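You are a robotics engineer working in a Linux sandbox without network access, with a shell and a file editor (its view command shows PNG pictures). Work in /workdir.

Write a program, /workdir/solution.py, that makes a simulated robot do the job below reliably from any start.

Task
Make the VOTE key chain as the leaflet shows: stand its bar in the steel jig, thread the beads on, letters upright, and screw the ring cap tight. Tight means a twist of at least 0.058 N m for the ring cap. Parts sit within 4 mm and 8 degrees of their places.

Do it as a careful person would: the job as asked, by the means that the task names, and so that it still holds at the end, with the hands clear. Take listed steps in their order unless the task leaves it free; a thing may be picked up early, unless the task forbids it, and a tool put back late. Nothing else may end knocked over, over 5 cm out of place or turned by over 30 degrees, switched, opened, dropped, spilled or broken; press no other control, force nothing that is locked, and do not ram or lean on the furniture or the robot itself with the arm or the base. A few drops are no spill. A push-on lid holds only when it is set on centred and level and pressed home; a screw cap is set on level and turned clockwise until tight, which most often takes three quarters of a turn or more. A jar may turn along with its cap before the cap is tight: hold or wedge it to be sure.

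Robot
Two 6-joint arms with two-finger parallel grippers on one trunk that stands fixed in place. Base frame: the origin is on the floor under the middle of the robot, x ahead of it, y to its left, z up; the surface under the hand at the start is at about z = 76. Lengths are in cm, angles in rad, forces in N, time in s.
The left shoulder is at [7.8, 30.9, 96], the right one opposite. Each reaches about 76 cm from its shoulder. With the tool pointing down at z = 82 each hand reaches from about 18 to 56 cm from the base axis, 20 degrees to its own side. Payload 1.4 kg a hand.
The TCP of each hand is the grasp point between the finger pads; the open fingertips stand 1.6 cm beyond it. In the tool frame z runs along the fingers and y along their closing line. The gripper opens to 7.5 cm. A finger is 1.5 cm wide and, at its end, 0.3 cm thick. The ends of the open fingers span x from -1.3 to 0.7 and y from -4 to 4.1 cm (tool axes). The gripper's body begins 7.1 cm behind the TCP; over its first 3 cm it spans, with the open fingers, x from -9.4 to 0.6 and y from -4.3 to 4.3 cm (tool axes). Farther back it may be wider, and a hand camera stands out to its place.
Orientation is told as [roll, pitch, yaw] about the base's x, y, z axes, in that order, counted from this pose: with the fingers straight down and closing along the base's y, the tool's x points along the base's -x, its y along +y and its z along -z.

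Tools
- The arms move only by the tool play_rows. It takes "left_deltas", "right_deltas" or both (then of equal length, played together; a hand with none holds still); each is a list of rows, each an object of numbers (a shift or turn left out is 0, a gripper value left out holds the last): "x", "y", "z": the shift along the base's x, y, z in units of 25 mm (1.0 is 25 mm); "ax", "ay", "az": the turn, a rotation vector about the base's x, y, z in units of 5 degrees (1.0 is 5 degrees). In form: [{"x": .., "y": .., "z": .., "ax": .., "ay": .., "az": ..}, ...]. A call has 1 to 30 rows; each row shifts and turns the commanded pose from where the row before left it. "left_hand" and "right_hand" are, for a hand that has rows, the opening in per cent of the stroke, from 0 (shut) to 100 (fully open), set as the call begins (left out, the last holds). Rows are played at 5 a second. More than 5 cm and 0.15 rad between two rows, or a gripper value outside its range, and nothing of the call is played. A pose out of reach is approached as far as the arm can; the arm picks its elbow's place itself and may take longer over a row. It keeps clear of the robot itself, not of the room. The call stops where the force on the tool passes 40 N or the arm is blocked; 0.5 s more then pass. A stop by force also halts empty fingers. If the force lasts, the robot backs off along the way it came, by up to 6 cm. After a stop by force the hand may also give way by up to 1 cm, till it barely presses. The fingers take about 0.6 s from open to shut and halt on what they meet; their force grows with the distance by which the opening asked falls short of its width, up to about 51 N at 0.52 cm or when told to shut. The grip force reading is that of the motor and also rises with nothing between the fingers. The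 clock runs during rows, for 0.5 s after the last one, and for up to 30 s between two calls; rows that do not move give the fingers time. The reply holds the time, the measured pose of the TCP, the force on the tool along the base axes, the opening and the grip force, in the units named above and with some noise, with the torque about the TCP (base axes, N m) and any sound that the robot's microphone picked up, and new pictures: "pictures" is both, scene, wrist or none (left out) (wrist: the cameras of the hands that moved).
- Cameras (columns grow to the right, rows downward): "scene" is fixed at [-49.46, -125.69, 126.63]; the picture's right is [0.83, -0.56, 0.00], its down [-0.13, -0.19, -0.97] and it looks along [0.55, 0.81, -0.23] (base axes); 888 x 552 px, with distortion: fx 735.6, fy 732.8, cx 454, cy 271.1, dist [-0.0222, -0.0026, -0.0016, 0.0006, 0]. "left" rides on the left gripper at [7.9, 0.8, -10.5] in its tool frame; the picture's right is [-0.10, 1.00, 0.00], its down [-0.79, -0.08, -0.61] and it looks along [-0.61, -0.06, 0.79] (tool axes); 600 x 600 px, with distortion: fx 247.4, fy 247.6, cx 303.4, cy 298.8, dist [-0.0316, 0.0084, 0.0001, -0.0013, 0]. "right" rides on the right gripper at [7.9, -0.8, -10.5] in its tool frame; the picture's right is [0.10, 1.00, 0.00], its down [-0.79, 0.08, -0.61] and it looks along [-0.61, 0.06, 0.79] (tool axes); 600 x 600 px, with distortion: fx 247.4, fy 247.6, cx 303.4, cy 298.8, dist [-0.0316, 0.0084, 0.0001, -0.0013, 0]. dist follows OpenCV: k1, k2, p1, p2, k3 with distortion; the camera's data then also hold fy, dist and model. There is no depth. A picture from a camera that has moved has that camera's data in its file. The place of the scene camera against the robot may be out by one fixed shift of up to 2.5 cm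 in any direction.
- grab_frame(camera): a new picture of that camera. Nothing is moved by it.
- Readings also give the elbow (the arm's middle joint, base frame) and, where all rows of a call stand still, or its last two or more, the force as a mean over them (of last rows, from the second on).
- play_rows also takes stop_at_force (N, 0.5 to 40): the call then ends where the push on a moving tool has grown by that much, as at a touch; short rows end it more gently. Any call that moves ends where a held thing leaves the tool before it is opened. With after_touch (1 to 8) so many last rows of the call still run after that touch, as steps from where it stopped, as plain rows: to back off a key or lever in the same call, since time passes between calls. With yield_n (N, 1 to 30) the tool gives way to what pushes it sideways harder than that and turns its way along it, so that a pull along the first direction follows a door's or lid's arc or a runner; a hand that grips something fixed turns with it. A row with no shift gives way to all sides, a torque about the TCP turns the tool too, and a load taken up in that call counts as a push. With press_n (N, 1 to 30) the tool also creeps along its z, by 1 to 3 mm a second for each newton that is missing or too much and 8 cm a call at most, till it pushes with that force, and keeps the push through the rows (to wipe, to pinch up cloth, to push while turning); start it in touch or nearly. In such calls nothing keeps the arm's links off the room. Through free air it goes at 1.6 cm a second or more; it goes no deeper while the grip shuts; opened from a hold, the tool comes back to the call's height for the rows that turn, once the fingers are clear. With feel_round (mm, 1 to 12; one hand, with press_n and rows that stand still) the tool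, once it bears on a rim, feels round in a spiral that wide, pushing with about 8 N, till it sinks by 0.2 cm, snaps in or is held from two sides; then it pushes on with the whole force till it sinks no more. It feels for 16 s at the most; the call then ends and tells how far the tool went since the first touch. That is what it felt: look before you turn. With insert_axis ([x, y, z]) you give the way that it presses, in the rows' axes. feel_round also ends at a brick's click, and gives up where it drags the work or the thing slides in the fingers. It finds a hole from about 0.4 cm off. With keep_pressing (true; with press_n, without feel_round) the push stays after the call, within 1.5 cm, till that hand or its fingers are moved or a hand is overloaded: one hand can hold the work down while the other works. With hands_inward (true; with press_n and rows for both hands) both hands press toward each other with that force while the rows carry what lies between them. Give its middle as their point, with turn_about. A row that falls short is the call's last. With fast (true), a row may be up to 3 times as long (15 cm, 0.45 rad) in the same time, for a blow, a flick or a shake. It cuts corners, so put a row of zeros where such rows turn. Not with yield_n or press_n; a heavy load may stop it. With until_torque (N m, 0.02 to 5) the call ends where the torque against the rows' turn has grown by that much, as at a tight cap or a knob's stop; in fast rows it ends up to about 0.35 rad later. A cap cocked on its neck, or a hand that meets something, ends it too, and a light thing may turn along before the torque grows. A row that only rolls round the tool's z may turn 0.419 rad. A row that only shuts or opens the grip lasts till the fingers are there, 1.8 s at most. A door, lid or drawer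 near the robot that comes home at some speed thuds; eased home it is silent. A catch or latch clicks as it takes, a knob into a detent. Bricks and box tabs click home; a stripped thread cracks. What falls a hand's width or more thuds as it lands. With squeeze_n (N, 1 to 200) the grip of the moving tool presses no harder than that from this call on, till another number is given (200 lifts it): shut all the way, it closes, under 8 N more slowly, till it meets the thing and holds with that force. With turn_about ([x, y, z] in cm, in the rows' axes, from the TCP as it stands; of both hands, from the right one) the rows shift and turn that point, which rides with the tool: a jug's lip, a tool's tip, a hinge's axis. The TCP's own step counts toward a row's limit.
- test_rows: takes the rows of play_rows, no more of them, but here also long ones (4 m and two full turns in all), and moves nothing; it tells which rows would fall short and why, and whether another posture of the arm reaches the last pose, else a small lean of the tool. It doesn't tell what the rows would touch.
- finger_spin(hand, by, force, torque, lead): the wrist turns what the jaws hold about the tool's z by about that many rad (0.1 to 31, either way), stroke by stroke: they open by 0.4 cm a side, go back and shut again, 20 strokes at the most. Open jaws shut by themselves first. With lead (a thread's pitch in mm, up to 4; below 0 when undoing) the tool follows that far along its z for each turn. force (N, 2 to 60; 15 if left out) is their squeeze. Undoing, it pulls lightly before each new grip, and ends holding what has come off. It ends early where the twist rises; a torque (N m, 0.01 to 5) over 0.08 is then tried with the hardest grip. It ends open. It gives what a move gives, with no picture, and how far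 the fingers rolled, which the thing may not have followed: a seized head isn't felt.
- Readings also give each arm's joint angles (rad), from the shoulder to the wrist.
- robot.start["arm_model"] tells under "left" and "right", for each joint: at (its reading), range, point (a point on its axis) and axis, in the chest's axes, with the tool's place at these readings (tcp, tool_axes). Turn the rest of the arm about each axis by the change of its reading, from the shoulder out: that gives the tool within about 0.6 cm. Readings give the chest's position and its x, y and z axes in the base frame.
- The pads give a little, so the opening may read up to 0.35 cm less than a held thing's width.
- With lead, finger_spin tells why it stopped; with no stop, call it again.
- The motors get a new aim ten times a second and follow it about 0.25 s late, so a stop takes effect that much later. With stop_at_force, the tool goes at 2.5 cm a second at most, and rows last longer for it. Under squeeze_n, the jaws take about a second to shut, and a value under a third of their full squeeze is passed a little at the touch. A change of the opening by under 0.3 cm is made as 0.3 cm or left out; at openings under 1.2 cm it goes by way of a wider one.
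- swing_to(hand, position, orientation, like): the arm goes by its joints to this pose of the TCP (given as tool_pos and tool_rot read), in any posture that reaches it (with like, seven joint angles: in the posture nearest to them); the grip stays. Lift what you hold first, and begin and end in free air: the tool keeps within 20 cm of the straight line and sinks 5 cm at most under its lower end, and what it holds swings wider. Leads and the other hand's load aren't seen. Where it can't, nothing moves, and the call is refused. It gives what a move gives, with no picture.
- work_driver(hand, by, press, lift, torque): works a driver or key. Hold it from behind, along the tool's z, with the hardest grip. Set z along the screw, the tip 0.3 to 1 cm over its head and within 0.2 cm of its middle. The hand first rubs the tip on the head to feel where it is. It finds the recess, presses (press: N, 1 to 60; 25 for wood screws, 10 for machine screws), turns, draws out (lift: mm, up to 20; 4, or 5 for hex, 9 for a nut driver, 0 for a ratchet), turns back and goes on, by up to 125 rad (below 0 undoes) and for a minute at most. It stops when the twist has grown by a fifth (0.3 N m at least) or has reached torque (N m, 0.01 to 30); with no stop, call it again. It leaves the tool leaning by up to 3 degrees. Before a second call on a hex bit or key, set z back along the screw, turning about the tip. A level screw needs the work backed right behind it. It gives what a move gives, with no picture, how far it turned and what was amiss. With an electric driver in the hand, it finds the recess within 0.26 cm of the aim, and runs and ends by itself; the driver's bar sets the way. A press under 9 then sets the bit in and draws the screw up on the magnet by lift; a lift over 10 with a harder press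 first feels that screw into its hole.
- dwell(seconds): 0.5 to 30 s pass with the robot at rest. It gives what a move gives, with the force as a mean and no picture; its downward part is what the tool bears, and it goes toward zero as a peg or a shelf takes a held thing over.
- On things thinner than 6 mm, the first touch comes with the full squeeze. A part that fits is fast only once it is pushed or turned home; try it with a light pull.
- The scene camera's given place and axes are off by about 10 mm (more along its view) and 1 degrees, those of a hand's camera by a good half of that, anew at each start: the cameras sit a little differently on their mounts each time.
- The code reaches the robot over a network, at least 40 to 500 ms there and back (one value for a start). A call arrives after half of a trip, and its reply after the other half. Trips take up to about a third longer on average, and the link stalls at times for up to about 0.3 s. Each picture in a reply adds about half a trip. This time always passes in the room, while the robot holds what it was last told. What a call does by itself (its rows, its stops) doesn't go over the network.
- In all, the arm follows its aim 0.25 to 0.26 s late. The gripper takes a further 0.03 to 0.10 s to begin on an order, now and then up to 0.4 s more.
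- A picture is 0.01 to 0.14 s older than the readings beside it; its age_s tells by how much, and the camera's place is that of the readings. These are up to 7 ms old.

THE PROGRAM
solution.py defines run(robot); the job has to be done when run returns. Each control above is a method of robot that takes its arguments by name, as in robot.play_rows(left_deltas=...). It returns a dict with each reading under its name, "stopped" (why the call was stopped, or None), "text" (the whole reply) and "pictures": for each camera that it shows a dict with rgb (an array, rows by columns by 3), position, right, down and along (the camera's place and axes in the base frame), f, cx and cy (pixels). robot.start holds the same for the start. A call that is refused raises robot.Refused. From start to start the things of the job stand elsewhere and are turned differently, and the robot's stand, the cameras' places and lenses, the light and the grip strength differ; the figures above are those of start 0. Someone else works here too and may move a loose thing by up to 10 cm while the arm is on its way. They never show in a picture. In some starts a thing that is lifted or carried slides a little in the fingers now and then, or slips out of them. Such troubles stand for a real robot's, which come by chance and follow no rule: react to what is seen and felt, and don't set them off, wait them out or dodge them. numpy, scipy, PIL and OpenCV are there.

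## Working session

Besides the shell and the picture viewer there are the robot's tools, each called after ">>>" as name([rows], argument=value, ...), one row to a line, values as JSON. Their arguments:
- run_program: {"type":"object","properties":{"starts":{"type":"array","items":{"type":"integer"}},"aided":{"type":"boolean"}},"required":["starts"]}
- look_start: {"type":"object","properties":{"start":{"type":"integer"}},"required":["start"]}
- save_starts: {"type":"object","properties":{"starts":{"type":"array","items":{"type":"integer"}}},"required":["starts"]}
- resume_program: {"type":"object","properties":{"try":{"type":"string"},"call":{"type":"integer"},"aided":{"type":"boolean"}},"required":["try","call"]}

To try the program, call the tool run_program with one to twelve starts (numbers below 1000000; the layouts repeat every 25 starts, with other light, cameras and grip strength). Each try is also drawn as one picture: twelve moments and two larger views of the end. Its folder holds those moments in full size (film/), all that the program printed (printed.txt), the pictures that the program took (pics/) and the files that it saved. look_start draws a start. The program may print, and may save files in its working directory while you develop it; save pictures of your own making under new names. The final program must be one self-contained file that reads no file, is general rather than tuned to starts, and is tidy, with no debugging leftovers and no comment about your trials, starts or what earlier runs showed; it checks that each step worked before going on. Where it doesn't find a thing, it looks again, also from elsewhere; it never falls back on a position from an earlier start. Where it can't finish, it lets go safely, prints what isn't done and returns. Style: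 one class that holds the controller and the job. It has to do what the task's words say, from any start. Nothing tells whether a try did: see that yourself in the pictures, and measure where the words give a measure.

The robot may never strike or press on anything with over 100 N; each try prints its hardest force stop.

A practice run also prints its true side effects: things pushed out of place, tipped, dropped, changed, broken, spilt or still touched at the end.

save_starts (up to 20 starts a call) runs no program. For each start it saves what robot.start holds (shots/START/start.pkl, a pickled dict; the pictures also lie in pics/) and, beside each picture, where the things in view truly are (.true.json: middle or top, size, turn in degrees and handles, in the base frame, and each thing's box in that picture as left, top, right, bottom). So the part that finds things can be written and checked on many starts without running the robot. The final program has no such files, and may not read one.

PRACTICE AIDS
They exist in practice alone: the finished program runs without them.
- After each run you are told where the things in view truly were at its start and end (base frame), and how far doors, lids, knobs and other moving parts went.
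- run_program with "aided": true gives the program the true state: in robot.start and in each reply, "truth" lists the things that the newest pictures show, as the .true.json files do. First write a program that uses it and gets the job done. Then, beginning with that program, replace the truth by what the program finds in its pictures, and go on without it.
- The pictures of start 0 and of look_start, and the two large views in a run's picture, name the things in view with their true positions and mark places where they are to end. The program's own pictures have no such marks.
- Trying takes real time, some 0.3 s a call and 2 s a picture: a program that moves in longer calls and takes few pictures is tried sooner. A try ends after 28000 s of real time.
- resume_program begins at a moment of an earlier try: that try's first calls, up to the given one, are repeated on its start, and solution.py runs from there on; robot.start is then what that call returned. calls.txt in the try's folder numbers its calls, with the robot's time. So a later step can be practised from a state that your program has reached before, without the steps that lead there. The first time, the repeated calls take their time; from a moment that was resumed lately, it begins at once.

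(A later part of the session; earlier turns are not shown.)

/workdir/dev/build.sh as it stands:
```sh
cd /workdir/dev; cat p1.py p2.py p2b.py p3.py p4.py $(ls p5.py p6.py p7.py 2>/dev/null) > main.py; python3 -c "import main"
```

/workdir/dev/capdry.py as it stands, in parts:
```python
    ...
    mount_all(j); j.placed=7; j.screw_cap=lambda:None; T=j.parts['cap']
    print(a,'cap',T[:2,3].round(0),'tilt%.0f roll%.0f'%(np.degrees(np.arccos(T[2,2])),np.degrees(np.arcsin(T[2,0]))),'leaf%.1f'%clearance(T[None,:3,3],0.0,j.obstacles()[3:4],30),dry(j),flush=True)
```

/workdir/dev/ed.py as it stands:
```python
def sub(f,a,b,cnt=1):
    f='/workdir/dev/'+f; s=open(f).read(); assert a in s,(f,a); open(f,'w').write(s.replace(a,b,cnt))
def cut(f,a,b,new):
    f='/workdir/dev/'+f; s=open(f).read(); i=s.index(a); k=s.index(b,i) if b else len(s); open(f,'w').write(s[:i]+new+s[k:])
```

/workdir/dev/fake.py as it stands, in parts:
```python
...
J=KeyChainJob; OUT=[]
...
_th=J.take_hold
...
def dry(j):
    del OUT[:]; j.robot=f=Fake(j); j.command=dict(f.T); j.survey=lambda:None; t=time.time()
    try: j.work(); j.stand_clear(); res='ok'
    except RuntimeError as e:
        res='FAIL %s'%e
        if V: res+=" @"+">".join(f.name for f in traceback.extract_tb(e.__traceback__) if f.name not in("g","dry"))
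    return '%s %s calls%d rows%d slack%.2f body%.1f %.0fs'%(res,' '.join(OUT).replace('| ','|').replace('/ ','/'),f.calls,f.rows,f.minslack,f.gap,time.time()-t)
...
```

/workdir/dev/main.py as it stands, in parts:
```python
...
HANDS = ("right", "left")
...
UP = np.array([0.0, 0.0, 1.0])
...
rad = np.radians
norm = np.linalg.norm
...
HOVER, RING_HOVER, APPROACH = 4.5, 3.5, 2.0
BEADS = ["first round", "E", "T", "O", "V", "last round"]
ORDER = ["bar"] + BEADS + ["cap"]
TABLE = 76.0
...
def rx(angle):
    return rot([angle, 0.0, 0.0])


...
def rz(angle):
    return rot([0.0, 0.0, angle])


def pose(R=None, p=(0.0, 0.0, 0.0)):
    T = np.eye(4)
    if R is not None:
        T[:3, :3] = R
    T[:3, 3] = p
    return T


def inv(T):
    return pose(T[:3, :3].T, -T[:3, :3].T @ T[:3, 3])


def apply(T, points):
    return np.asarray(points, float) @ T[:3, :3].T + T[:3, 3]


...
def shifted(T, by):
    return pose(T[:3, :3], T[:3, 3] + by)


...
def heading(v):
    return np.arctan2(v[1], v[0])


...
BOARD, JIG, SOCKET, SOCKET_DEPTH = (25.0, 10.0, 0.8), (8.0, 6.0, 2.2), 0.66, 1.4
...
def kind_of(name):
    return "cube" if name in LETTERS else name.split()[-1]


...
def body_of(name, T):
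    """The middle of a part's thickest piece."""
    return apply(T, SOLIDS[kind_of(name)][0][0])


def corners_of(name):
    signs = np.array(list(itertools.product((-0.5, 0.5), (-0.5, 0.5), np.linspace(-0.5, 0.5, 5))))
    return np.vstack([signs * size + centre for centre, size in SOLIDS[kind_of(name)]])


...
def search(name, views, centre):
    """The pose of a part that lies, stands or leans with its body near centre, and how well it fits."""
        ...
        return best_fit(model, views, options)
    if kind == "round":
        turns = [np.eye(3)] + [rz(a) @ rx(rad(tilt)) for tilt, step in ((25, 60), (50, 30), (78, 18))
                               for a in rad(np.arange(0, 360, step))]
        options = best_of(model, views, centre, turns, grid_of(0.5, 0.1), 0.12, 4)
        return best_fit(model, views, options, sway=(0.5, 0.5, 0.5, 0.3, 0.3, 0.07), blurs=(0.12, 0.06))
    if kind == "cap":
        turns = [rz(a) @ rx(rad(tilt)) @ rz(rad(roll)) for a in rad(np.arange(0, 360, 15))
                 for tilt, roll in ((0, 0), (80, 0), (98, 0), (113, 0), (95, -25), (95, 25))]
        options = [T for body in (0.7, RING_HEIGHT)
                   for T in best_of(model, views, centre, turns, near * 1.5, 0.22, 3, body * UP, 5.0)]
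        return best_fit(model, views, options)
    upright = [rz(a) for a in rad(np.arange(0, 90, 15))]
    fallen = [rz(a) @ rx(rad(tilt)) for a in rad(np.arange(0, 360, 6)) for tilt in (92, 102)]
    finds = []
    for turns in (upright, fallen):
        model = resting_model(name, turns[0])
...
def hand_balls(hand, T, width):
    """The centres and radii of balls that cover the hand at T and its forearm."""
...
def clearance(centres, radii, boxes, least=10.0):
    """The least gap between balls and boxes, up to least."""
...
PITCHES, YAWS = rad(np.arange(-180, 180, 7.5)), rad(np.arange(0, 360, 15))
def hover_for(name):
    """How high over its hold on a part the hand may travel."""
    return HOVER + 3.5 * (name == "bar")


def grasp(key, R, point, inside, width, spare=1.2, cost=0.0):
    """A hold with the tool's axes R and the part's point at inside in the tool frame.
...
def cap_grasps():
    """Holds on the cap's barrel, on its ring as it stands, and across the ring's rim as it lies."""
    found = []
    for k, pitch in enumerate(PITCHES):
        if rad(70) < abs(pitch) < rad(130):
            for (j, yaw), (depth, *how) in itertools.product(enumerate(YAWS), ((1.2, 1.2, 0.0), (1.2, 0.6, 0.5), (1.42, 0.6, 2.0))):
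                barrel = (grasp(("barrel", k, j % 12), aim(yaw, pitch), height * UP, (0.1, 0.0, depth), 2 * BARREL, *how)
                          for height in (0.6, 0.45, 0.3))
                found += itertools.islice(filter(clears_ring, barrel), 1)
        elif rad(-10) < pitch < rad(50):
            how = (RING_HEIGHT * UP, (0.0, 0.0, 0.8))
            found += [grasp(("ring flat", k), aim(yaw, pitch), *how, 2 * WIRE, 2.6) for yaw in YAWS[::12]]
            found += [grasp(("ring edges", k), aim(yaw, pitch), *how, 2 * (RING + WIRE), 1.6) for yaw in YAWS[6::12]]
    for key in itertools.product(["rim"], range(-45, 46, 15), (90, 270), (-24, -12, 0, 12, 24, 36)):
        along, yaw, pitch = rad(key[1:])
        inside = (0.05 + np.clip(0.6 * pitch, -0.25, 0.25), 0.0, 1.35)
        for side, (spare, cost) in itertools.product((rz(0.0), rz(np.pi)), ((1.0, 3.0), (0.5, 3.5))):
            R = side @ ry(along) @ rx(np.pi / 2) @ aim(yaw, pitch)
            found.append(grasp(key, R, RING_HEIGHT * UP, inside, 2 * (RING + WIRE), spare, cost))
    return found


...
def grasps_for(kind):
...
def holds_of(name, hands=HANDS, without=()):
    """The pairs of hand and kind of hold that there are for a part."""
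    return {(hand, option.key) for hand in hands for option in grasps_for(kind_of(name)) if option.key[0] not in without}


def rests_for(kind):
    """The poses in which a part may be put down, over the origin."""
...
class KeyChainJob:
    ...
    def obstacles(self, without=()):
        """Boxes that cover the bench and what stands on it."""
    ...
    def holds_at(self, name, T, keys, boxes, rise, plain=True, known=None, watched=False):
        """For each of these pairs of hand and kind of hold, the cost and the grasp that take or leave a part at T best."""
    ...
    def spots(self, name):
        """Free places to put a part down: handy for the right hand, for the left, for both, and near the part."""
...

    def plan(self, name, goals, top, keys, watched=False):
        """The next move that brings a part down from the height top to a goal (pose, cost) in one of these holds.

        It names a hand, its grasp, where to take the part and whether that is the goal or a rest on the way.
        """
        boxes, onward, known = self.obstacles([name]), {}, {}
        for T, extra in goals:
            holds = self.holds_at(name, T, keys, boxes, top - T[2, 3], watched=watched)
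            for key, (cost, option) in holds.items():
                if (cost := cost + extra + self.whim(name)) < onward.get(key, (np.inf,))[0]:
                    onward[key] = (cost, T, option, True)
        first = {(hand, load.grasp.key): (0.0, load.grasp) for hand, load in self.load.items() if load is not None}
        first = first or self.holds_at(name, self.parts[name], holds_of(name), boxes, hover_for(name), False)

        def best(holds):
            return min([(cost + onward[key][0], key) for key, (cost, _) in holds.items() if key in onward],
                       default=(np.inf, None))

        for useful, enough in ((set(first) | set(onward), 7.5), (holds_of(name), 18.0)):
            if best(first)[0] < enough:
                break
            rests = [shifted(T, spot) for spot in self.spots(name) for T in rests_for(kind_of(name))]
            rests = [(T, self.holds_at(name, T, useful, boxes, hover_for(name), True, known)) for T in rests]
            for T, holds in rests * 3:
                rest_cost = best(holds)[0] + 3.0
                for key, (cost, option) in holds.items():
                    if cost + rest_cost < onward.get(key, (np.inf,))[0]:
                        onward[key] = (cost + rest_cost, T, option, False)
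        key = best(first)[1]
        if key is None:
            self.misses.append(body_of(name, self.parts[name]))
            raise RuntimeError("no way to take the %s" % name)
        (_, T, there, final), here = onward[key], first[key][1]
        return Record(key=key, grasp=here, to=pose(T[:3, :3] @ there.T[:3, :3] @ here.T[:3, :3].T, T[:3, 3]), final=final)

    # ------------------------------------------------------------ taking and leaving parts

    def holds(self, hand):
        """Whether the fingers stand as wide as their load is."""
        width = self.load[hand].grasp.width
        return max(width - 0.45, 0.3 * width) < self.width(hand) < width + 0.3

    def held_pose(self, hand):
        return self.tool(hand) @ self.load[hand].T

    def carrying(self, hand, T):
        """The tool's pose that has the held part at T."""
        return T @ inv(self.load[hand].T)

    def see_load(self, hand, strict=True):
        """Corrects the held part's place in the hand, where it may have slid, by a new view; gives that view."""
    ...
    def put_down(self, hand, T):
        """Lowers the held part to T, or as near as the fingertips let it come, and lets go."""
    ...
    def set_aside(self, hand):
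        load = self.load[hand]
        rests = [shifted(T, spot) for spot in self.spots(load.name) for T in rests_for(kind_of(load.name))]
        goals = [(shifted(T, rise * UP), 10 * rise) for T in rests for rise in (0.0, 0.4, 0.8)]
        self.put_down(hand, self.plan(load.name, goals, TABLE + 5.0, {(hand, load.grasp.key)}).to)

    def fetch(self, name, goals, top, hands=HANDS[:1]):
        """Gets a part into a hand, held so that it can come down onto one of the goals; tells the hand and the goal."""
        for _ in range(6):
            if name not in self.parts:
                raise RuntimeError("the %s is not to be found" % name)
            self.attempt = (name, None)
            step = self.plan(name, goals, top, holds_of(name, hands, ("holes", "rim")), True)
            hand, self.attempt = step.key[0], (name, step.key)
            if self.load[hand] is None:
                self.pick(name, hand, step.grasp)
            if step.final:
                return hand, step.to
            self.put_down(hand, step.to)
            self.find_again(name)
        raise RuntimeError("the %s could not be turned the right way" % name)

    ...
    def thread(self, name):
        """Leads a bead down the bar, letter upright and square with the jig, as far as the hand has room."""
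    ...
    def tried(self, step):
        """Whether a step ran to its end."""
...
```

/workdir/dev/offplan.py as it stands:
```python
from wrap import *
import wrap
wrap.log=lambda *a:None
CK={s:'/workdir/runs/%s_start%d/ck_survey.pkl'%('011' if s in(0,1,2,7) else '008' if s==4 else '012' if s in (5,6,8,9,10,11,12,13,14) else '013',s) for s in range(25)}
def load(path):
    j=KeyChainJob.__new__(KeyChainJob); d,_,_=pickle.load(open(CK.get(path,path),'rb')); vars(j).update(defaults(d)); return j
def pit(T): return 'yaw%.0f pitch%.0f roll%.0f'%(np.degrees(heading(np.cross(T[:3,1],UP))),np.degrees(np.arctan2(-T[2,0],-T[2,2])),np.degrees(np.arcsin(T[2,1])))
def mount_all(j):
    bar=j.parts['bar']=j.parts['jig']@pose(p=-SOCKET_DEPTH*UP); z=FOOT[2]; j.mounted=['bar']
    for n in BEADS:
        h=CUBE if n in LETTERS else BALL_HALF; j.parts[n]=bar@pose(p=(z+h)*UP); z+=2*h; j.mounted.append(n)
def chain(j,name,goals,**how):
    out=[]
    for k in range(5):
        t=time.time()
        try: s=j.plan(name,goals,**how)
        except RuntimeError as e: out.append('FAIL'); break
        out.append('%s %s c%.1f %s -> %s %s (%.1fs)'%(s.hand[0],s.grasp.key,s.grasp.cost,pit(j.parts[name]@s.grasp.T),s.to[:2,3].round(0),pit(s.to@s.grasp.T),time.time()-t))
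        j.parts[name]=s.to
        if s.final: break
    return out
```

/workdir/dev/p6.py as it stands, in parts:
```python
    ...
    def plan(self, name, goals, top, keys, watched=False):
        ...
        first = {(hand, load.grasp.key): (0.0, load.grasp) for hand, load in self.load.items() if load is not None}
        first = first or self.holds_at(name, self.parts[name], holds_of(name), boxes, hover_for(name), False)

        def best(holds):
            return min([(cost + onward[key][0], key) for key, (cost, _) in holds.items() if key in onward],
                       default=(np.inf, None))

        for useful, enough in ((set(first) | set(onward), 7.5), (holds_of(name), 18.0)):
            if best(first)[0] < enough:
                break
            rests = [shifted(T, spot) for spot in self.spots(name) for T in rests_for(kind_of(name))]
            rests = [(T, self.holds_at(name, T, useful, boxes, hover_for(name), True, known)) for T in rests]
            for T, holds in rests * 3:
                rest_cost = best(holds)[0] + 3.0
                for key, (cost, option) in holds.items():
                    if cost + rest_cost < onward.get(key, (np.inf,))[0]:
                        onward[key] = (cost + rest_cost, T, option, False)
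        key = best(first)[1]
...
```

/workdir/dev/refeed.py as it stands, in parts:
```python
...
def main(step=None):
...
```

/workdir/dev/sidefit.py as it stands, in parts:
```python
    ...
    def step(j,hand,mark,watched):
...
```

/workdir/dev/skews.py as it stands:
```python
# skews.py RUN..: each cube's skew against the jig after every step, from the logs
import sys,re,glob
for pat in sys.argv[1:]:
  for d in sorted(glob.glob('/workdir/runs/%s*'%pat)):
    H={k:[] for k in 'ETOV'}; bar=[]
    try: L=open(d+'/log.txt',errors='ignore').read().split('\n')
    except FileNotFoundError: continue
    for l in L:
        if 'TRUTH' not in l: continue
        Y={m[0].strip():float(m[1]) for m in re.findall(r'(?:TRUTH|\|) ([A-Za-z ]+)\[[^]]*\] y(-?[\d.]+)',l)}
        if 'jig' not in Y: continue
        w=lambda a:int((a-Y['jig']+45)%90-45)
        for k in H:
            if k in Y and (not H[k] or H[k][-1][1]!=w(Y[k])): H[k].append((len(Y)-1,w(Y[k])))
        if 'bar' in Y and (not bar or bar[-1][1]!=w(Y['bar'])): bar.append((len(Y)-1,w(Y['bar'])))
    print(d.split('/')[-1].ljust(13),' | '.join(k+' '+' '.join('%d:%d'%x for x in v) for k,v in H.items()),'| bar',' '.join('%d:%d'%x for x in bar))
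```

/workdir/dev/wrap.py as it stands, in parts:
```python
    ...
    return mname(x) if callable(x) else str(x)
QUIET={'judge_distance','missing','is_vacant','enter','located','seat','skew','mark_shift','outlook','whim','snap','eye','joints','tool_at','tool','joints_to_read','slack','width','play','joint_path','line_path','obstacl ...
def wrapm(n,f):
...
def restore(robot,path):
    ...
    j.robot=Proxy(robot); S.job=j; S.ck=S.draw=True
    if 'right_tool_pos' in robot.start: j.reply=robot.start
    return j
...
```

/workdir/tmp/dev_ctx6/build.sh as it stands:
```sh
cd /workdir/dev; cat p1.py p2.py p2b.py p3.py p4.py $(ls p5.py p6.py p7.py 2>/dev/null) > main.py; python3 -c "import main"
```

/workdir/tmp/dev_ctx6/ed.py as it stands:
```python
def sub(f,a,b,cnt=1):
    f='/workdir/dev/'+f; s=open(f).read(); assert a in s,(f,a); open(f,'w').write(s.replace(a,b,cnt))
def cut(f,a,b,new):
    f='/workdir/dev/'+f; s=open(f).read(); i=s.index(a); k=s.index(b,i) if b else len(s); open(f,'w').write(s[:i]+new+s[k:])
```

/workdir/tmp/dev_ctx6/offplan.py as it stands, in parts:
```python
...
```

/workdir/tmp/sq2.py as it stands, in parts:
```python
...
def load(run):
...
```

View /workdir/tmp/a.jpg

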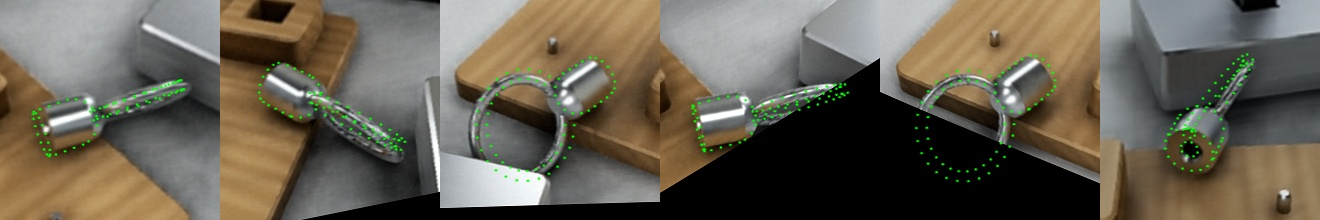

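```bash
cd /workdir; cat > dev/cap227.py <<'E'
from fake import *
import main
j0=load('/workdir/runs/060_start227/ck_survey7_441.pkl')
def mk(tilt,roll,head,body):
    R=rz(rad(head+90))@rx(rad(tilt))@rz(rad(roll)); return pose(R,np.array(body)-0.7*R[:,2])
def info(T): return 'body%s tilt%.0f roll%.0f head%.0f'%(body_of('cap',T),np.degrees(np.arccos(T[2,2])),np.degrees(np.arctan2(T[2,0],abs(T[2,1]))),np.degrees(heading(T[:3,2])))
for T in (j0.parts['cap'],mk(95,-62,-111,(51.12,-10.48,77.45)),mk(92,-57,-109,(51.03,-10.5,77.3)),mk(91,-53,-107,(51.17,-10.47,77.46))):
    j=copy.deepcopy(j0); j.parts['cap']=T; j.screw_cap=lambda:None; j.square_up=lambda n:None
    first=j.holds_at('cap',T,holds_of('cap'),j.obstacles(['cap']),HOVER,False)
    print(info(T),len(first),[(k[0][0],k[1],round(c,1),o.cost) for k,(c,o) in sorted(first.items(),key=lambda kv:kv[1][0])[:4]]); print('   ',dry(j))
E
cd dev; ../py cap227.py
```

```text
body[ 51.07 -10.5   77.27] tilt81 roll-48 head-108 0 []
    FAIL no way to take the cap  calls0 rows0 slack9.00 body9.0 16s
body[ 51.12 -10.48  77.45] tilt95 roll-62 head-111 13 [('r', ('barrel', 14, 11), np.float64(3.6), 2.0), ('r', ('barrel', 13, 11), np.float64(3.7), 2.0), ('r', ('barrel', 11, 0), np.float64(9.5), 2.0), ('l', ('barrel', 11, 0), np.float64(9.5), 2.0)]
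    FAIL no way to take the cap  calls0 rows0 slack9.00 body9.0 15s
body[ 51.03 -10.5   77.3 ] tilt92 roll-57 head-109 7 [('r', ('barrel', 12, 11), np.float64(7.9), 2.0), ('r', ('barrel', 13, 11), np.float64(9.7), 2.0), ('r', ('barrel', 11, 11), np.float64(9.7), 2.0), ('l', ('barrel', 11, 11), np.float64(10.1), 2.0)]
    FAIL no way to take the cap  calls0 rows0 slack9.00 body9.0 15s
body[ 51.17 -10.47  77.46] tilt91 roll-53 head-107 15 [('r', ('barrel', 12, 11), np.float64(4.6), 2.0), ('l', ('barrel', 12, 11), np.float64(5.0), 2.0), ('r', ('barrel', 13, 11), np.float64(6.3), 2.0), ('r', ('barrel', 11, 11), np.float64(7.0), 2.0)]
    FAIL no way to take the cap  calls0 rows0 slack9.00 body9.0 15s
```

```bash
cd /workdir
cat > dev/nudges.py <<'E'
import re,glob,sys,numpy as np
num=lambda s:np.array(re.findall(r'-?\d+\.?\d*',s),float)
for f in sorted(sum((glob.glob('/workdir/runs/%s*/log.txt'%p) for p in sys.argv[1:]),[])):
    L=open(f,errors='ignore').read().split('\n')
    for i,l in enumerate(L):
        if ' pick cap ' in l and ('barrel' in l or 'rim' in l):
            tr=[];sh=[];w=[];res='ok';lift=None
            for m in L[i+1:i+45]:
                if 'close_in cap' in m: z=num(m.split(' z[')[1])
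                t=re.search(r'truth cap\[(.*?)\] y(\S+) t(\d+) err\[(.*?)\]',m)
                if t: tr.append(np.r_[num(t[1]),float(t[2]),float(t[3]),num(t[4])])
                if 'cap_model' in m and 'rda' in m: sh.append(num(m.split('rda')[1])[:2])
                if 'squeeze_n' in m: w.append(float(re.search(r' w (\S+)',m)[1]))
                if '= close_in' in m: n=len(tr)
                if '!!' in m: res='FAIL'; break
                if re.search(r' (feed|put_down) ',m): break
            if len(tr)<2: continue
            d=tr[n-1]-tr[0]
            print(f.split('/')[3].replace('start',''),re.sub(r'[{}]|key=|opening=|cost=|arrel|ight|eft','',l.split('pick cap ')[1]),'zz%.2f'%z[2],'moved%.0f dyaw%.0f dtilt%.0f'%(10*np.linalg.norm(d[:3]),(d[3]+180)%360-180,d[4]),'3rd%.1f'%np.linalg.norm(sh[2]),'w',w[-1],'in',np.round(sh[n][1],1) if len(sh)>n else '-',res)
E
python3 dev/nudges.py 032 033 034 040 046 048 056 | sort -k4,5 -s
```

```text
033_23 l (b,35,6) 1.88 0.50 zz-0.95 moved0 dyaw0 dtilt0 3rd0.4 w 1.22 in -0.2 ok
046_102 l (b,37,9) 1.88 0.50 zz-0.93 moved0 dyaw0 dtilt0 3rd1.0 w 1.18 in -0.0 ok
056_122 r (b,36,5) 1.88 0.50 zz-0.95 moved1 dyaw0 dtilt0 3rd0.6 w 1.2 in -0.3 ok
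032_11 l (b,36,8) 1.88 2.00 zz-0.94 moved0 dyaw0 dtilt0 3rd0.4 w 1.17 in -0.2 ok
032_9 r (b,35,6) 1.88 2.00 zz-0.94 moved0 dyaw0 dtilt0 3rd0.6 w 1.2 in -0.8 ok
033_24 r (b,36,4) 1.88 2.00 zz-0.93 moved0 dyaw0 dtilt0 3rd0.6 w 1.19 in -0.5 ok
034_25 l (b,37,8) 1.88 2.00 zz-0.98 moved0 dyaw0 dtilt0 3rd0.5 w 1.2 in 0.5 ok
040_100 r (b,13,9) 1.88 2.00 zz-0.90 moved0 dyaw0 dtilt0 3rd0.1 w 1.17 in -0.8 ok
040_112 l (b,37,9) 1.88 2.00 zz-0.80 moved4 dyaw0 dtilt0 3rd0.7 w 1.16 in 0.2 ok
046_103 l (b,12,5) 1.88 2.00 zz-0.96 moved0 dyaw0 dtilt0 3rd1.2 w 1.19 in 0.2 ok
046_109 r (b,35,6) 1.88 2.00 zz-0.93 moved0 dyaw0 dtilt0 3rd2.3 w 1.2 in -1.2 ok
048_110 r (b,36,6) 1.88 2.00 zz-0.92 moved0 dyaw-1 dtilt1 3rd1.9 w 1.19 in 0.2 ok
048_111 l (b,36,8) 1.88 2.00 zz-0.94 moved1 dyaw0 dtilt2 3rd0.8 w 1.18 in 0.8 ok
048_118 l (b,37,8) 1.88 2.00 zz-0.89 moved0 dyaw0 dtilt0 3rd2.2 w 1.2 in -0.7 ok
056_124 r (b,36,4) 1.88 2.00 zz-0.89 moved1 dyaw-1 dtilt1 3rd2.0 w 1.19 in - FAIL
056_125 l (b,37,9) 1.88 2.00 zz-0.92 moved0 dyaw0 dtilt0 3rd2.2 w 1.22 in -0.2 ok
056_137 l (b,37,9) 1.88 2.00 zz-0.80 moved2 dyaw0 dtilt0 3rd2.8 w 0.0 in - FAIL
056_146 r (b,13,4) 1.88 2.00 zz-0.90 moved1 dyaw-3 dtilt0 3rd2.6 w 1.16 in -0.2 ok
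032_14 r (b,35,6) 2.48 0.00 zz-0.83 moved1 dyaw0 dtilt0 3rd0.3 w 1.22 in 0.3 ok
032_4 r (b,36,7) 2.48 0.00 zz-0.99 moved0 dyaw0 dtilt0 3rd0.3 w 1.21 in 1.6 ok
032_5 l (b,36,4) 2.48 0.00 zz-1.00 moved0 dyaw0 dtilt0 3rd0.1 w 1.19 in 1.3 ok
033_13 l (b,35,6) 2.48 0.00 zz-0.96 moved0 dyaw0 dtilt0 3rd0.7 w 1.2 in 0.2 ok
033_15 r (b,35,6) 2.48 0.00 zz-1.00 moved0 dyaw0 dtilt0 3rd1.2 w 1.21 in -0.3 ok
033_17 r (b,36,7) 2.48 0.00 zz-0.90 moved0 dyaw0 dtilt0 3rd0.7 w 1.19 in -1.3 ok
033_22 r (b,36,5) 2.48 0.00 zz-0.96 moved0 dyaw0 dtilt0 3rd0.4 w 1.19 in 0.7 ok
034_26 l (b,36,7) 2.48 0.00 zz-0.99 moved0 dyaw0 dtilt0 3rd1.3 w 1.19 in -0.3 ok
034_27 l (b,37,9) 2.48 0.00 zz-0.93 moved0 dyaw1 dtilt0 3rd0.3 w 1.22 in 0.8 ok
034_33 l (b,12,7) 2.48 0.00 zz-0.99 moved0 dyaw0 dtilt0 3rd1.3 w 1.2 in -0.5 ok
034_33 l (b,36,7) 2.48 0.00 zz-0.97 moved0 dyaw0 dtilt0 3rd1.1 w 1.2 in 0.3 ok
034_44 l (b,35,6) 2.48 0.00 zz-1.00 moved0 dyaw0 dtilt0 3rd0.9 w 1.2 in -1.3 ok
034_45 l (b,35,6) 2.48 0.00 zz-0.89 moved0 dyaw0 dtilt0 3rd0.4 w 1.21 in -0.2 ok
040_108 l (b,12,7) 2.48 0.00 zz-0.99 moved0 dyaw0 dtilt0 3rd0.3 w 1.16 in -1.0 ok
040_108 l (b,36,7) 2.48 0.00 zz-0.99 moved0 dyaw0 dtilt0 3rd0.4 w 1.19 in -1.0 ok
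040_119 l (b,35,6) 2.48 0.00 zz-1.00 moved0 dyaw0 dtilt0 3rd1.1 w 1.22 in 1.0 ok
040_120 l (b,35,6) 2.48 0.00 zz-0.88 moved0 dyaw0 dtilt0 3rd0.5 w 1.21 in 0.7 ok
040_121 r (b,14,6) 2.48 0.00 zz-0.92 moved0 dyaw0 dtilt0 3rd1.2 w 1.18 in 1.2 ok
040_121 r (b,36,5) 2.48 0.00 zz-0.99 moved0 dyaw0 dtilt0 3rd0.8 w 1.21 in 0.2 ok
046_101 l (b,36,8) 2.48 0.00 zz-0.99 moved0 dyaw0 dtilt0 3rd1.0 w 1.18 in -0.0 ok
046_103 l (b,35,6) 2.48 0.00 zz-0.96 moved0 dyaw0 dtilt0 3rd1.6 w 1.22 in 0.8 ok
046_104 r (b,36,7) 2.48 0.00 zz-0.99 moved0 dyaw0 dtilt0 3rd0.3 w 1.19 in -0.7 ok
046_105 l (b,36,4) 2.48 0.00 zz-1.00 moved0 dyaw0 dtilt0 3rd0.8 w 1.21 in 1.3 ok
046_106 l (b,41,6) 2.48 0.00 zz-0.92 moved0 dyaw0 dtilt0 3rd1.3 w 1.19 in -0.4 ok
046_106 l (b,37,5) 2.48 0.00 zz-0.99 moved0 dyaw0 dtilt0 3rd0.5 w 1.19 in 2.0 ok
048_113 l (b,35,6) 2.48 0.00 zz-0.95 moved0 dyaw0 dtilt0 3rd0.8 w 1.2 in 1.1 ok
048_114 r (b,35,6) 2.48 0.00 zz-0.83 moved1 dyaw1 dtilt0 3rd1.9 w 1.21 in 0.5 ok
048_115 r (b,35,6) 2.48 0.00 zz-1.00 moved0 dyaw0 dtilt0 3rd0.5 w 1.22 in 0.5 ok
048_117 r (b,36,6) 2.48 0.00 zz-0.98 moved0 dyaw0 dtilt0 3rd2.6 w 1.2 in 0.8 ok
056_123 l (b,36,7) 2.48 0.00 zz-0.96 moved0 dyaw0 dtilt0 3rd1.6 w 1.19 in -0.0 ok
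056_124 r (b,11,5) 2.48 0.00 zz-0.99 moved0 dyaw0 dtilt0 3rd0.7 w 1.19 in -0.8 ok
056_124 r (b,36,5) 2.48 0.00 zz-0.99 moved0 dyaw0 dtilt0 3rd0.4 w 1.22 in 1.0 ok
056_133 l (b,12,7) 2.48 0.00 zz-0.99 moved0 dyaw0 dtilt0 3rd0.3 w 1.18 in -1.2 ok
056_133 l (b,35,6) 2.48 0.00 zz-0.94 moved0 dyaw0 dtilt0 3rd1.0 w 1.22 in 0.2 ok
056_137 r (b,36,7) 2.48 0.00 zz-0.99 moved0 dyaw0 dtilt0 3rd0.6 w 1.2 in 0.7 ok
056_144 l (b,35,6) 2.48 0.00 zz-0.99 moved0 dyaw0 dtilt0 3rd0.8 w 1.22 in -1.1 ok
056_146 r (b,35,6) 2.48 0.00 zz-0.94 moved0 dyaw0 dtilt0 3rd2.3 w 1.22 in 0.8 ok
033_13 l (rim,30,270,36) 3.96 3.00 zz-0.91 moved0 dyaw0 dtilt0 3rd1.9 w 2.88 in 1.0 ok
048_113 l (rim,30,270,36) 3.96 3.00 zz-0.91 moved0 dyaw0 dtilt0 3rd0.7 w 2.88 in 0.0 ok
056_137 r (rim,45,270,24) 3.96 3.00 zz-0.82 moved1 dyaw0 dtilt0 3rd1.0 w 2.7 in 0.7 ok
```

```bash
cd /workdir; cat > dev/capdry3.py <<'E'
# cap-only dry run from the checkpoints of real runs: capdry3.py RUN.. [-cN]
from fake import *
import main
c=[float(a[2:]) for a in sys.argv if a[:2]=='-c']
for o in main.grasps_for('cap'):
    if c and o.key[0]=='barrel' and o.cost==2.0: o.cost=c[0]
def th(s,n,h,o,*a):
    s.robot.next_width=o.width; T=s.parts[n]@o.T; B=s.obstacles([n]); b=hand_balls(h,T,o.opening)
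    OUT.append('%s:%s c%.1f fl%.2f gap%.2f roll%.0f;'%(h[0],o.key[0][:3],o.cost,clearance(*b,B[:2]),clearance(*b,B[2:],2.0),np.degrees(np.arcsin(abs(T[2,1])))))
    return _th(s,n,h,o,*a)
import fake; _th=fake._th; J.take_hold=th
for a in sys.argv[1:]:
    if a[0]=='-': continue
    j=load(sorted(glob.glob('/workdir/runs/%s/ck_thread7_*.pkl'%a.replace('_','_start')))[0]); j.screw_cap=lambda:None; j.square_up=lambda n:None
    print(a,re.sub(r'\[.*','',dry(j)) if (re:=__import__('re')) else 0,flush=True)
E
cd dev; R="033_23 046_102 056_122 032_11 032_9 033_24 034_25 040_100 040_112 046_103 046_109 048_110 048_111 048_118 056_124 056_125 056_137 056_146 034_27"; (../py capdry3.py $R > ../tmp/d1.txt 2>&1 & ../py capdry3.py -c7 $R > ../tmp/d2.txt 2>&1; wait); paste -d'|' ../tmp/d1.txt <(cut -d' ' -f2- ../tmp/d2.txt) | cut -c1-200 | head -30
```

```text
033_23 ok l:bar c0.5 fl0.29 gap2.00 roll0; |ok l:bar c0.5 fl0.29 gap2.00 roll0; 
046_102 ok l:bar c0.5 fl0.07 gap0.68 roll17; |ok l:bar c0.5 fl0.07 gap0.68 roll17; 
056_122 ok r:bar c0.5 fl0.09 gap0.54 roll15; |ok r:bar c0.5 fl0.09 gap0.54 roll15; 
032_11 ok l:bar c2.0 fl0.14 gap0.81 roll19; |ok l:bar c0.5 fl-0.05 gap0.74 roll19; 
032_9 ok r:bar c2.0 fl-0.00 gap1.93 roll18; |ok r:bar c0.5 fl-0.15 gap1.85 roll18; 
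033_24 ok r:bar c2.0 fl-0.00 gap1.32 roll20; |ok r:bar c0.0 fl0.09 gap0.61 roll5; r:bar c0.0 fl0.13 gap1.89 roll6; 
034_25 ok l:bar c2.0 fl0.26 gap0.03 roll10; |ok l:bar c7.0 fl0.26 gap0.03 roll10; 
040_100 ok r:bar c2.0 fl0.00 gap0.26 roll24; |ok r:bar c0.5 fl0.04 gap-0.00 roll9; l:bar c0.0 fl0.13 gap1.71 roll6; 
040_112 ok l:bar c2.0 fl-0.07 gap0.04 roll36; |ok r:rim c3.5 fl0.04 gap0.09 roll3; l:bar c0.0 fl0.23 gap2.00 roll0; 
046_103 ok l:bar c2.0 fl0.01 gap2.00 roll12; l:bar c0.0 fl0.13 gap2.00 roll6; |ok l:bar c0.5 fl-0.13 gap1.93 roll3; 
046_109 ok r:bar c2.0 fl0.00 gap1.95 roll19; |ok r:bar c7.0 fl0.00 gap1.95 roll19; 
048_110 ok r:bar c2.0 fl-0.01 gap1.91 roll24; |ok r:bar c7.0 fl-0.01 gap1.91 roll24; 
048_111 ok l:bar c2.0 fl0.15 gap0.61 roll19; |ok l:bar c0.5 fl-0.03 gap0.53 roll19; 
048_118 ok l:bar c2.0 fl0.08 gap0.01 roll25; |ok r:rim c3.0 fl0.27 gap0.82 roll11; r:bar c0.0 fl0.23 gap2.00 roll0; 
056_124 ok r:bar c2.0 fl-0.01 gap1.12 roll27; |ok r:bar c0.0 fl0.10 gap0.53 roll3; r:bar c0.0 fl0.23 gap1.89 roll0; 
056_125 ok l:bar c2.0 fl0.07 gap0.05 roll23; |ok l:bar c7.0 fl0.07 gap0.05 roll23; 
056_137 ok l:bar c2.0 fl-0.04 gap0.08 roll37; |ok r:rim c3.5 fl0.08 gap0.13 roll3; l:bar c0.0 fl0.33 gap2.00 roll0; 
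056_146 ok r:bar c2.0 fl0.01 gap0.53 roll21; r:bar c0.0 fl0.13 gap2.00 roll6; |ok l:rim c3.0 fl0.05 gap0.32 roll2; l:bar c0.0 fl0.33 gap2.00 roll0; 
034_27 ok l:bar c0.0 fl0.04 gap0.44 roll18; |ok l:bar c0.0 fl0.04 gap0.44 roll18; 
```

```bash
cd /workdir; cat > dev/mc.py <<'E'
# how often a part that has fallen near the jig or on the way there can be planned for: mc.py SEED N
from fake import *
import main,re
rng=np.random.default_rng(int(sys.argv[1])); cks=sorted(glob.glob('/workdir/runs/0[45]*/ck_thread7_*.pkl'))
def place(j,name):
    kind=kind_of(name); B=j.obstacles([name]); jig=j.parts['jig']
    while True:
        p=jig[:3,3]+np.r_[rng.uniform(-9,9,2),0]; R=rests_for(kind); T=R[rng.integers(len(R))]; T=pose(rz(rng.uniform(0,6.3)))@T
        for z in (TABLE,TABLE+BOARD[2],TABLE+JIG[2]):
            X=shifted(T,np.r_[p[:2],z]); C=apply(X,corners_of(name)); b=body_of(name,X)
            under=clearance(np.r_[b[:2],z-0.1][None],0.0,B)<0 and clearance(np.r_[C[:,:2].mean(0),z-0.1][None],0.0,B)<0
            C[:,2]=np.maximum(C[:,2],z+0.1)
            if under and clearance(C,0.0,B)>0.0 and clearance(b[None],0.5,B[2:])>0: return X,z
for k in range(int(sys.argv[2])):
    f=cks[rng.integers(len(cks))]; j=load(f); name=['cap','V','last round'][k%3]
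    n=ORDER.index(name); j.mounted=ORDER[:n]; j.placed=n
    for m in ORDER[n+1:]: j.parts.pop(m,None)
    X,z=place(j,name); j.parts[name]=X
    first=j.holds_at(name,X,holds_of(name),j.obstacles([name]),HOVER,False)
    j.square_up=lambda n:None; j.work=(j.set_cap if name=='cap' else lambda:j.thread(name))
    l=apply(inv(j.parts['jig']),body_of(name,X)); r=dry(j)
    print(f.split('/')[3][-3:],name[-5:],'z%.0f'%z,'at%s'%l[:2].round(1),'leaf%.1f'%clearance(X[None,:3,3],0.0,j.obstacles()[3:4],30),'holds',len(first),re.sub(r'\[.*|calls.*','',r),flush=True)
E
cd dev; (timeout 560 ../py mc.py 1 45 > ../tmp/d1.txt 2>&1 & timeout 560 ../py mc.py 2 45 > ../tmp/d2.txt 2>&1; wait); cat ../tmp/d1.txt ../tmp/d2.txt | grep -c ' ok '; cat ../tmp/d1.txt ../tmp/d2.txt | grep -v ' ok ' | cut -c1-160 | head -40
```

```text
79
146 cap z76 at[-1.   4.8] leaf10.0 holds 5 FAIL no way to take the cap  
123 cap z76 at[-10.2   6.7] leaf0.8 holds 0 FAIL no way to take the cap  
110 round z76 at[-4.5 -3.8] leaf1.2 holds 0 FAIL no way to take the last round  
109 V z76 at[ 0.1 -5.1] leaf1.6 holds 0 FAIL no way to take the V  
111 V z78 at[ 2.2 -0.1] leaf8.6 holds 0 FAIL no way to take the V  
124 round z78 at[ 1.3 -2.2] leaf11.1 holds 11 FAIL no free way for the right hand lastR:r 
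111 cap z76 at[ 6.8 -7.5] leaf2.4 holds 0 FAIL no way to take the cap  
102 cap z76 at[1.  4.1] leaf10.9 holds 0 FAIL no way to take the cap  
144 V z76 at[-4.5 -4.1] leaf1.6 holds 0 FAIL no way to take the V  
120 cap z78 at[ 3.2 -1. ] leaf4.5 holds 0 FAIL no way to take the cap  
108 round z76 at[-0.7  4. ] leaf8.5 holds 0 FAIL no way to take the last round  
```

```bash
cd /workdir; cat > dev/e29.py <<'E'
from ed import *
sub('p3.py','(1.42, 0.6, 2.0))','(1.42, 0.6, 6.0))')
sub('p2b.py','''                 for tilt, roll in ((0, 0), (80, 0), (98, 0), (113, 0), (95, -25), (95, 25))]''',
'''                 for tilt, roll in ((0, 0), (80, 0), (98, 0), (113, 0), (95, -25), (95, 25), (95, -65), (95, 65))]''')
sub('p6.py','''    def plan(self, name, goals, top, keys, watched=False):
        """The next move that brings a part down from the height top to a goal (pose, cost) in one of these holds.

        It names a hand, its grasp, where to take the part and whether that is the goal or a rest on the way.
        """
        boxes, onward, known = self.obstacles([name]), {}, {}
''','''    def first_holds(self, name):
        """The hold that a hand has on a part or else the holds in which it can be taken, with their costs and grasps."""
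        held = {(hand, load.grasp.key): (0.0, load.grasp) for hand, load in self.load.items() if load and load.name == name}
        return held or self.holds_at(name, self.parts[name], holds_of(name), self.obstacles([name]), hover_for(name), False)

    def plan(self, name, goals, top, keys, watched=False):
        """The next move that brings a part down from the height top to a goal (pose, cost) in one of these holds, or None.

        It names a hand, its grasp, where to take the part and whether that is the goal or a rest on the way.
        """
        boxes, first, onward, known = self.obstacles([name]), self.first_holds(name), {}, {}
''')
cut('p6.py','''        first = {(hand, load.grasp.key): (0.0, load.grasp) for hand, load in self.load.items() if load is not None}''','''
        def best(holds)''','')
sub('p6.py','''        key = best(first)[1]
        if key is None:
            self.misses.append(body_of(name, self.parts[name]))
            raise RuntimeError("no way to take the %s" % name)
''','''        if (key := best(first)[1]) is None:
            return None
''')
sub('p6.py','''final=final)

''','''final=final)

    def plan_aside(self, name):
        """The move that takes a part to some free place: to a pose that it rests in or, at need, tilted as it is."""
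        rests = [(T, 0.0) for T in rests_for(kind_of(name))]
        for R in (rz(yaw) @ self.parts[name][:3, :3] for yaw in YAWS[::2]):
            corners = corners_of(name) @ R.T
            rests.append((pose(R, -np.r_[corners[:, :2].mean(0), corners[:, 2].min()]), 12.0))
        goals = [(shifted(T, spot + rise * UP), extra + 10 * rise)
                 for spot in self.spots(name) for T, extra in rests for rise in (0.0, 0.4, 0.8)]
        if (step := self.plan(name, goals, TABLE + 5.0, set(self.first_holds(name)))) is None:
            self.misses.append(body_of(name, self.parts[name]))
            raise RuntimeError("no way to take the %s" % name)
        step.final = False
        return step

''')
cut('p6.py','''        load = self.load[hand]
        rests = [shifted(T, spot) for spot in self.spots(load.name)''','''
    def fetch''','''        self.put_down(hand, self.plan_aside(self.load[hand].name).to)
''')
sub('p6.py','''("holes", "rim")), True)
''','''("holes", "rim")), True) or self.plan_aside(name)
''')
E
grep -n "def plan" -B2 -A3 dev/main.py | head; python3 dev/skews.py 048 | cut -c1-200 | head -12; python3 dev/skews.py 056 | cut -c1-200 | head -12
```

```text
688-
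689-
690:def plan_view(views, low, high, height, step, share=0.5):
691-    """The plane at this height from above (rows along x), white balanced, and the place of each of its pixels."""
692-    xs, ys = np.arange(low[0], high[0], step), np.arange(low[1], high[1], step)
693-    places = np.stack(np.broadcast_arrays(xs[:, None], ys[None, :], height), axis=-1)
--
1651-        return self.random.uniform(0.0, 1.5 * min(self.setbacks[name], 3), count)
1652-
1653:    def plan(self, name, goals, top, keys, watched=False):
048_start110  E 3:5 8:2 | T 4:3 8:0 | O 5:3 8:0 | V 6:4 8:0 | bar 1:0 8:-2
048_start111  E 3:4 5:3 8:2 | T 4:4 5:3 6:4 8:3 8:2 | O 5:4 8:2 | V 6:4 8:2 | bar 1:1 2:0 7:1 8:-1
048_start113  E 3:3 4:4 8:0 | T 4:3 5:4 8:1 | O 5:4 8:0 | V 6:4 8:0 | bar 1:-1 2:0 8:-1
048_start114  E 3:3 8:2 | T 4:3 | O 5:2 | V 6:3 8:2 | bar 1:0 8:-1
048_start115  E 3:2 8:3 8:0 | T 4:0 8:1 8:-2 | O 5:1 8:-2 | V 6:0 8:1 8:-3 | bar 1:-2 2:-1 8:0 8:-1
048_start116  E 3:4 | T 4:4 | O 5:3 | V 6:4 | bar 1:0
048_start117  E 3:2 8:1 | T 4:3 8:2 | O 5:3 6:2 8:1 | V 6:2 8:0 | bar 1:0 8:-1
048_start118  E 3:1 8:-3 | T 4:-1 8:-5 | O 5:1 6:0 8:-4 | V 6:1 8:-5 | bar 1:-1 3:0 8:-1
056_start122  E 3:2 4:3 8:1 | T 4:4 8:5 8:2 | O 5:3 8:0 | V 6:1 8:2 8:-2 | bar 1:0 8:-2
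056_start123  E 3:2 8:1 8:0 | T 4:3 8:2 | O 5:2 | V 6:2 | bar 1:0 8:-1
056_start124  E 3:3 4:4 8:2 | T 4:3 8:2 | O 5:3 8:2 | V 6:3 7:-3 7:3 8:2 | bar 1:-1 2:0 8:-2
056_start125  E 3:-6 3:2 8:1 | T 4:3 6:2 8:1 | O 5:2 8:0 | V 6:2 8:0 | bar 1:0 8:-2
056_start133  E 3:2 8:-1 | T 4:2 8:-1 | O 5:3 8:-1 | V 6:4 8:0 | bar 1:0 4:-1 6:0 8:-2
056_start137  E 3:3 5:2 8:1 8:-1 | T 4:3 5:-1 8:-2 8:-4 | O 5:3 8:2 8:0 | V 6:2 8:1 8:-2 | bar 1:-1 2:0 8:-1 8:-3
056_start144  E 3:4 4:5 8:4 8:2 | T 4:3 8:1 | O 5:3 8:1 | V 6:3 8:1 | bar 1:0 8:-2
056_start146  E 3:3 8:1 | T 4:3 8:1 | O 5:3 8:1 | V 6:3 8:1 | bar 1:0 8:1
```

```bash
cd /workdir; python3 - <<'E'
p='/workdir/dev/e29.py'; s=open(p).read()
s=s.replace('''        return held or self.holds_at(name, self.parts[name], holds_of(name), self.obstacles([name]), hover_for(name), False)
''','''        keys = holds_of(name, [hand for hand in HANDS if self.load[hand] is None])
        return held or self.holds_at(name, self.parts[name], keys, self.obstacles([name]), hover_for(name), False)
''')
open(p,'w').write(s)
E
cp dev/main.py dev/old/main_058.py; mkdir -p dev/old/p058; cp dev/p?.py dev/p2b.py dev/old/p058/; PYTHONPATH=/workdir/dev python3 dev/e29.py && bash dev/build.sh; sed -i "s/QUIET={'judge_distance'/QUIET={'first_holds','judge_distance'/" dev/wrap.py; diff dev/old/main_058.py dev/main.py; cd dev; time ../py cap227.py | cut -c1-250
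```

```text
885c885
<                  for tilt, roll in ((0, 0), (80, 0), (98, 0), (113, 0), (95, -25), (95, 25))]
---
>                  for tilt, roll in ((0, 0), (80, 0), (98, 0), (113, 0), (95, -25), (95, 25), (95, -65), (95, 65))]
1061c1061
<             for (j, yaw), (depth, *how) in itertools.product(enumerate(YAWS), ((1.2, 1.2, 0.0), (1.2, 0.6, 0.5), (1.42, 0.6, 2.0))):
---
>             for (j, yaw), (depth, *how) in itertools.product(enumerate(YAWS), ((1.2, 1.2, 0.0), (1.2, 0.6, 0.5), (1.42, 0.6, 6.0))):
1652a1653,1658
>     def first_holds(self, name):
>         """The hold that a hand has on a part or else the holds in which it can be taken, with their costs and grasps."""
>         held = {(hand, load.grasp.key): (0.0, load.grasp) for hand, load in self.load.items() if load and load.name == name}
>         keys = holds_of(name, [hand for hand in HANDS if self.load[hand] is None])
>         return held or self.holds_at(name, self.parts[name], keys, self.obstacles([name]), hover_for(name), False)
> 
1654c1660
<         """The next move that brings a part down from the height top to a goal (pose, cost) in one of these holds.
---
>         """The next move that brings a part down from the height top to a goal (pose, cost) in one of these holds, or None.
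1658c1664
<         boxes, onward, known = self.obstacles([name]), {}, {}
---
>         boxes, first, onward, known = self.obstacles([name]), self.first_holds(name), {}, {}
1664,1665d1669
<         first = {(hand, load.grasp.key): (0.0, load.grasp) for hand, load in self.load.items() if load is not None}
<         first = first or self.holds_at(name, self.parts[name], holds_of(name), boxes, hover_for(name), False)
1681,1684c1685,1686
<         key = best(first)[1]
<         if key is None:
<             self.misses.append(body_of(name, self.parts[name]))
<             raise RuntimeError("no way to take the %s" % name)
---
>         if (key := best(first)[1]) is None:
>             return None
1687a1690,1703
>     def plan_aside(self, name):
>         """The move that takes a part to some free place: to a pose that it rests in or, at need, tilted as it is."""
>         rests = [(T, 0.0) for T in rests_for(kind_of(name))]
>         for R in (rz(yaw) @ self.parts[name][:3, :3] for yaw in YAWS[::2]):
>             corners = corners_of(name) @ R.T
>             rests.append((pose(R, -np.r_[corners[:, :2].mean(0), corners[:, 2].min()]), 12.0))
>         goals = [(shifted(T, spot + rise * UP), extra + 10 * rise)
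>                  for spot in self.spots(name) for T, extra in rests for rise in (0.0, 0.4, 0.8)]
>         if (step := self.plan(name, goals, TABLE + 5.0, set(self.first_holds(name)))) is None:
>             self.misses.append(body_of(name, self.parts[name]))
>             raise RuntimeError("no way to take the %s" % name)
>         step.final = False
>         return step
> 
1780,1783c1796
<         load = self.load[hand]
<         rests = [shifted(T, spot) for spot in self.spots(load.name) for T in rests_for(kind_of(load.name))]
<         goals = [(shifted(T, rise * UP), 10 * rise) for T in rests for rise in (0.0, 0.4, 0.8)]
<         self.put_down(hand, self.plan(load.name, goals, TABLE + 5.0, {(hand, load.grasp.key)}).to)
---
>         self.put_down(hand, self.plan_aside(self.load[hand].name).to)
1791c1804
<             step = self.plan(name, goals, top, holds_of(name, hands, ("holes", "rim")), True)
---
>             step = self.plan(name, goals, top, holds_of(name, hands, ("holes", "rim")), True) or self.plan_aside(name)
body[ 51.07 -10.5   77.27] tilt81 roll-48 head-108 0 []
    FAIL no way to take the cap  calls0 rows0 slack9.00 body9.0 50s
body[ 51.12 -10.48  77.45] tilt95 roll-62 head-111 13 [('r', ('barrel', 13, 11), np.float64(7.5), 0.5), ('r', ('barrel', 14, 11), np.float64(7.6), 6.0), ('r', ('barrel', 11, 0), np.float64(13.5), 6.0), ('l', ('barrel', 11, 0), np.float64(13.5), 6.0)]
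    ok cap:r(c0.5) cap:r cap:r [p90] calls42 rows361 slack0.03 body3.0 71s
body[ 51.03 -10.5   77.3 ] tilt92 roll-57 head-109 7 [('r', ('barrel', 12, 11), np.float64(11.9), 6.0), ('r', ('barrel', 13, 11), np.float64(13.7), 6.0), ('r', ('barrel', 11, 11), np.float64(13.7), 6.0), ('l', ('barrel', 11, 11), np.float64(14.1), 6.
    ok cap:r(c6.0) cap:r [p75] calls28 rows242 slack0.11 body3.0 48s
body[ 51.17 -10.47  77.46] tilt91 roll-53 head-107 15 [('r', ('barrel', 12, 11), np.float64(8.6), 6.0), ('l', ('barrel', 12, 11), np.float64(9.0), 6.0), ('r', ('barrel', 13, 11), np.float64(10.3), 6.0), ('r', ('barrel', 11, 11), np.float64(11.0), 6.0
    ok cap:r cap:r [p90] calls28 rows248 slack0.03 body3.0 26s
real	3m17.245s
user	3m16.961s
sys	0m0.212s
```

```bash
cd /workdir; PYTHONPATH=/workdir/dev python3 - <<'E'
from ed import *
sub('p6.py','''            if best(first)[0] < enough:
''','''            if not first or best(first)[0] < enough:
''')
E
bash dev/build.sh
cat > solution.py <<'E'
import sys; sys.path.insert(0,'/workdir/dev')
from wrap import *
@guarded
def run(robot):
    j=restore(robot,'/workdir/runs/060_start227/ck_survey7_441.pkl')
    for _ in range(4):
        if j.tried(j.work): break
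        j.tried(j.recover)
    j.tried(j.stand_clear); print('mounted',len(j.mounted),'tight',j.tight)
E
```

```text
(no output)
```

>>> resume_program(try="060_start227", call=441, aided=true)

```text
start 227: the program ran to its end; ended at 1637 s after 339 calls; force stops 0; side effects: none; picture: runs/061_start227/film.png
truly, at the start (base frame, cm): beading jig middle [48.2, -18.1, 77.1], turned -167.0 degrees; key chain bar middle [53.6, -8.8, 83.2], turned -90.0 degrees; round bead middle [56.9, -8.7, 76.7], turned -166.0 degrees; gold e bead middle [50.9, -1.2, 77.6], turned 47.0 degrees; red t bead middle [44.5, 8.9, 76.8], turned 103.0 degrees; silver o bead middle [53.6, 10.8, 77.6], turned -76.0 degrees; blue v bead middle [44.6, 3.8, 76.8], turned -70.0 degrees; round bead middle [53.5, -5.3, 77.5], turned 105.0 degrees; ring cap middle [48.8, -11.4, 77.1], turned -51.0 degrees; bead board middle [51.0, 1.0, 77.0], turned -90.0 degrees; stir stick middle [53.4, 53.2, 76.1], turned -94.0 degrees; key chain leaflet middle [66.0, -10.0, 90.5], turned -90.0 degrees; stir stick middle [56.6, 54.0, 76.1], turned -89.0 degrees; stir stick middle [59.8, 53.2, 76.1], turned -92.0 degrees; stir stick middle [63.0, 54.0, 76.1], turned -87.0 degrees
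truly, at the end (base frame, cm): beading jig middle [48.2, -18.1, 77.1], turned -167.0 degrees; key chain bar middle [48.2, -18.1, 83.2], turned -79.0 degrees; round bead middle [48.2, -18.2, 88.1], turned -141.0 degrees; gold e bead middle [48.2, -18.2, 81.4], turned 13.0 degrees; red t bead middle [48.2, -18.2, 83.1], turned 14.0 degrees; silver o bead middle [48.2, -18.2, 84.8], turned -75.0 degrees; blue v bead middle [48.2, -18.2, 86.5], turned -76.0 degrees; round bead middle [48.2, -18.1, 79.9], turned 142.0 degrees; ring cap middle [48.2, -18.1, 90.9], turned -148.0 degrees; stir stick middle [53.4, 53.2, 76.1], turned -94.0 degrees; stir stick middle [56.6, 54.0, 76.1], turned -89.0 degrees; stir stick middle [59.8, 53.2, 76.1], turned -92.0 degrees; stir stick middle [63.0, 54.0, 76.1], turned -87.0 degrees
truly, parts that move: charm mould right edge turns from 0 (shut) to 80 (open) degrees: -0 at the start, -0 to -0 on the way, -0 at the end; letter mould left edge turns from 0 (shut) to 80 (open) degrees: 0 at the start, 0 to 0 on the way, 0 at the end; charm mould left edge turns from 0 (shut) to 80 (open) degrees: 0 at the start, 0 to 0 on the way, 0 at the end; kitchen scale tare button slides from 0 (shut) to 2 (open) mm: -0 at the start, -0 to -0 on the way, -0 at the end
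mounted 8 tight True
calls 780 t 1637 cpu 72
```

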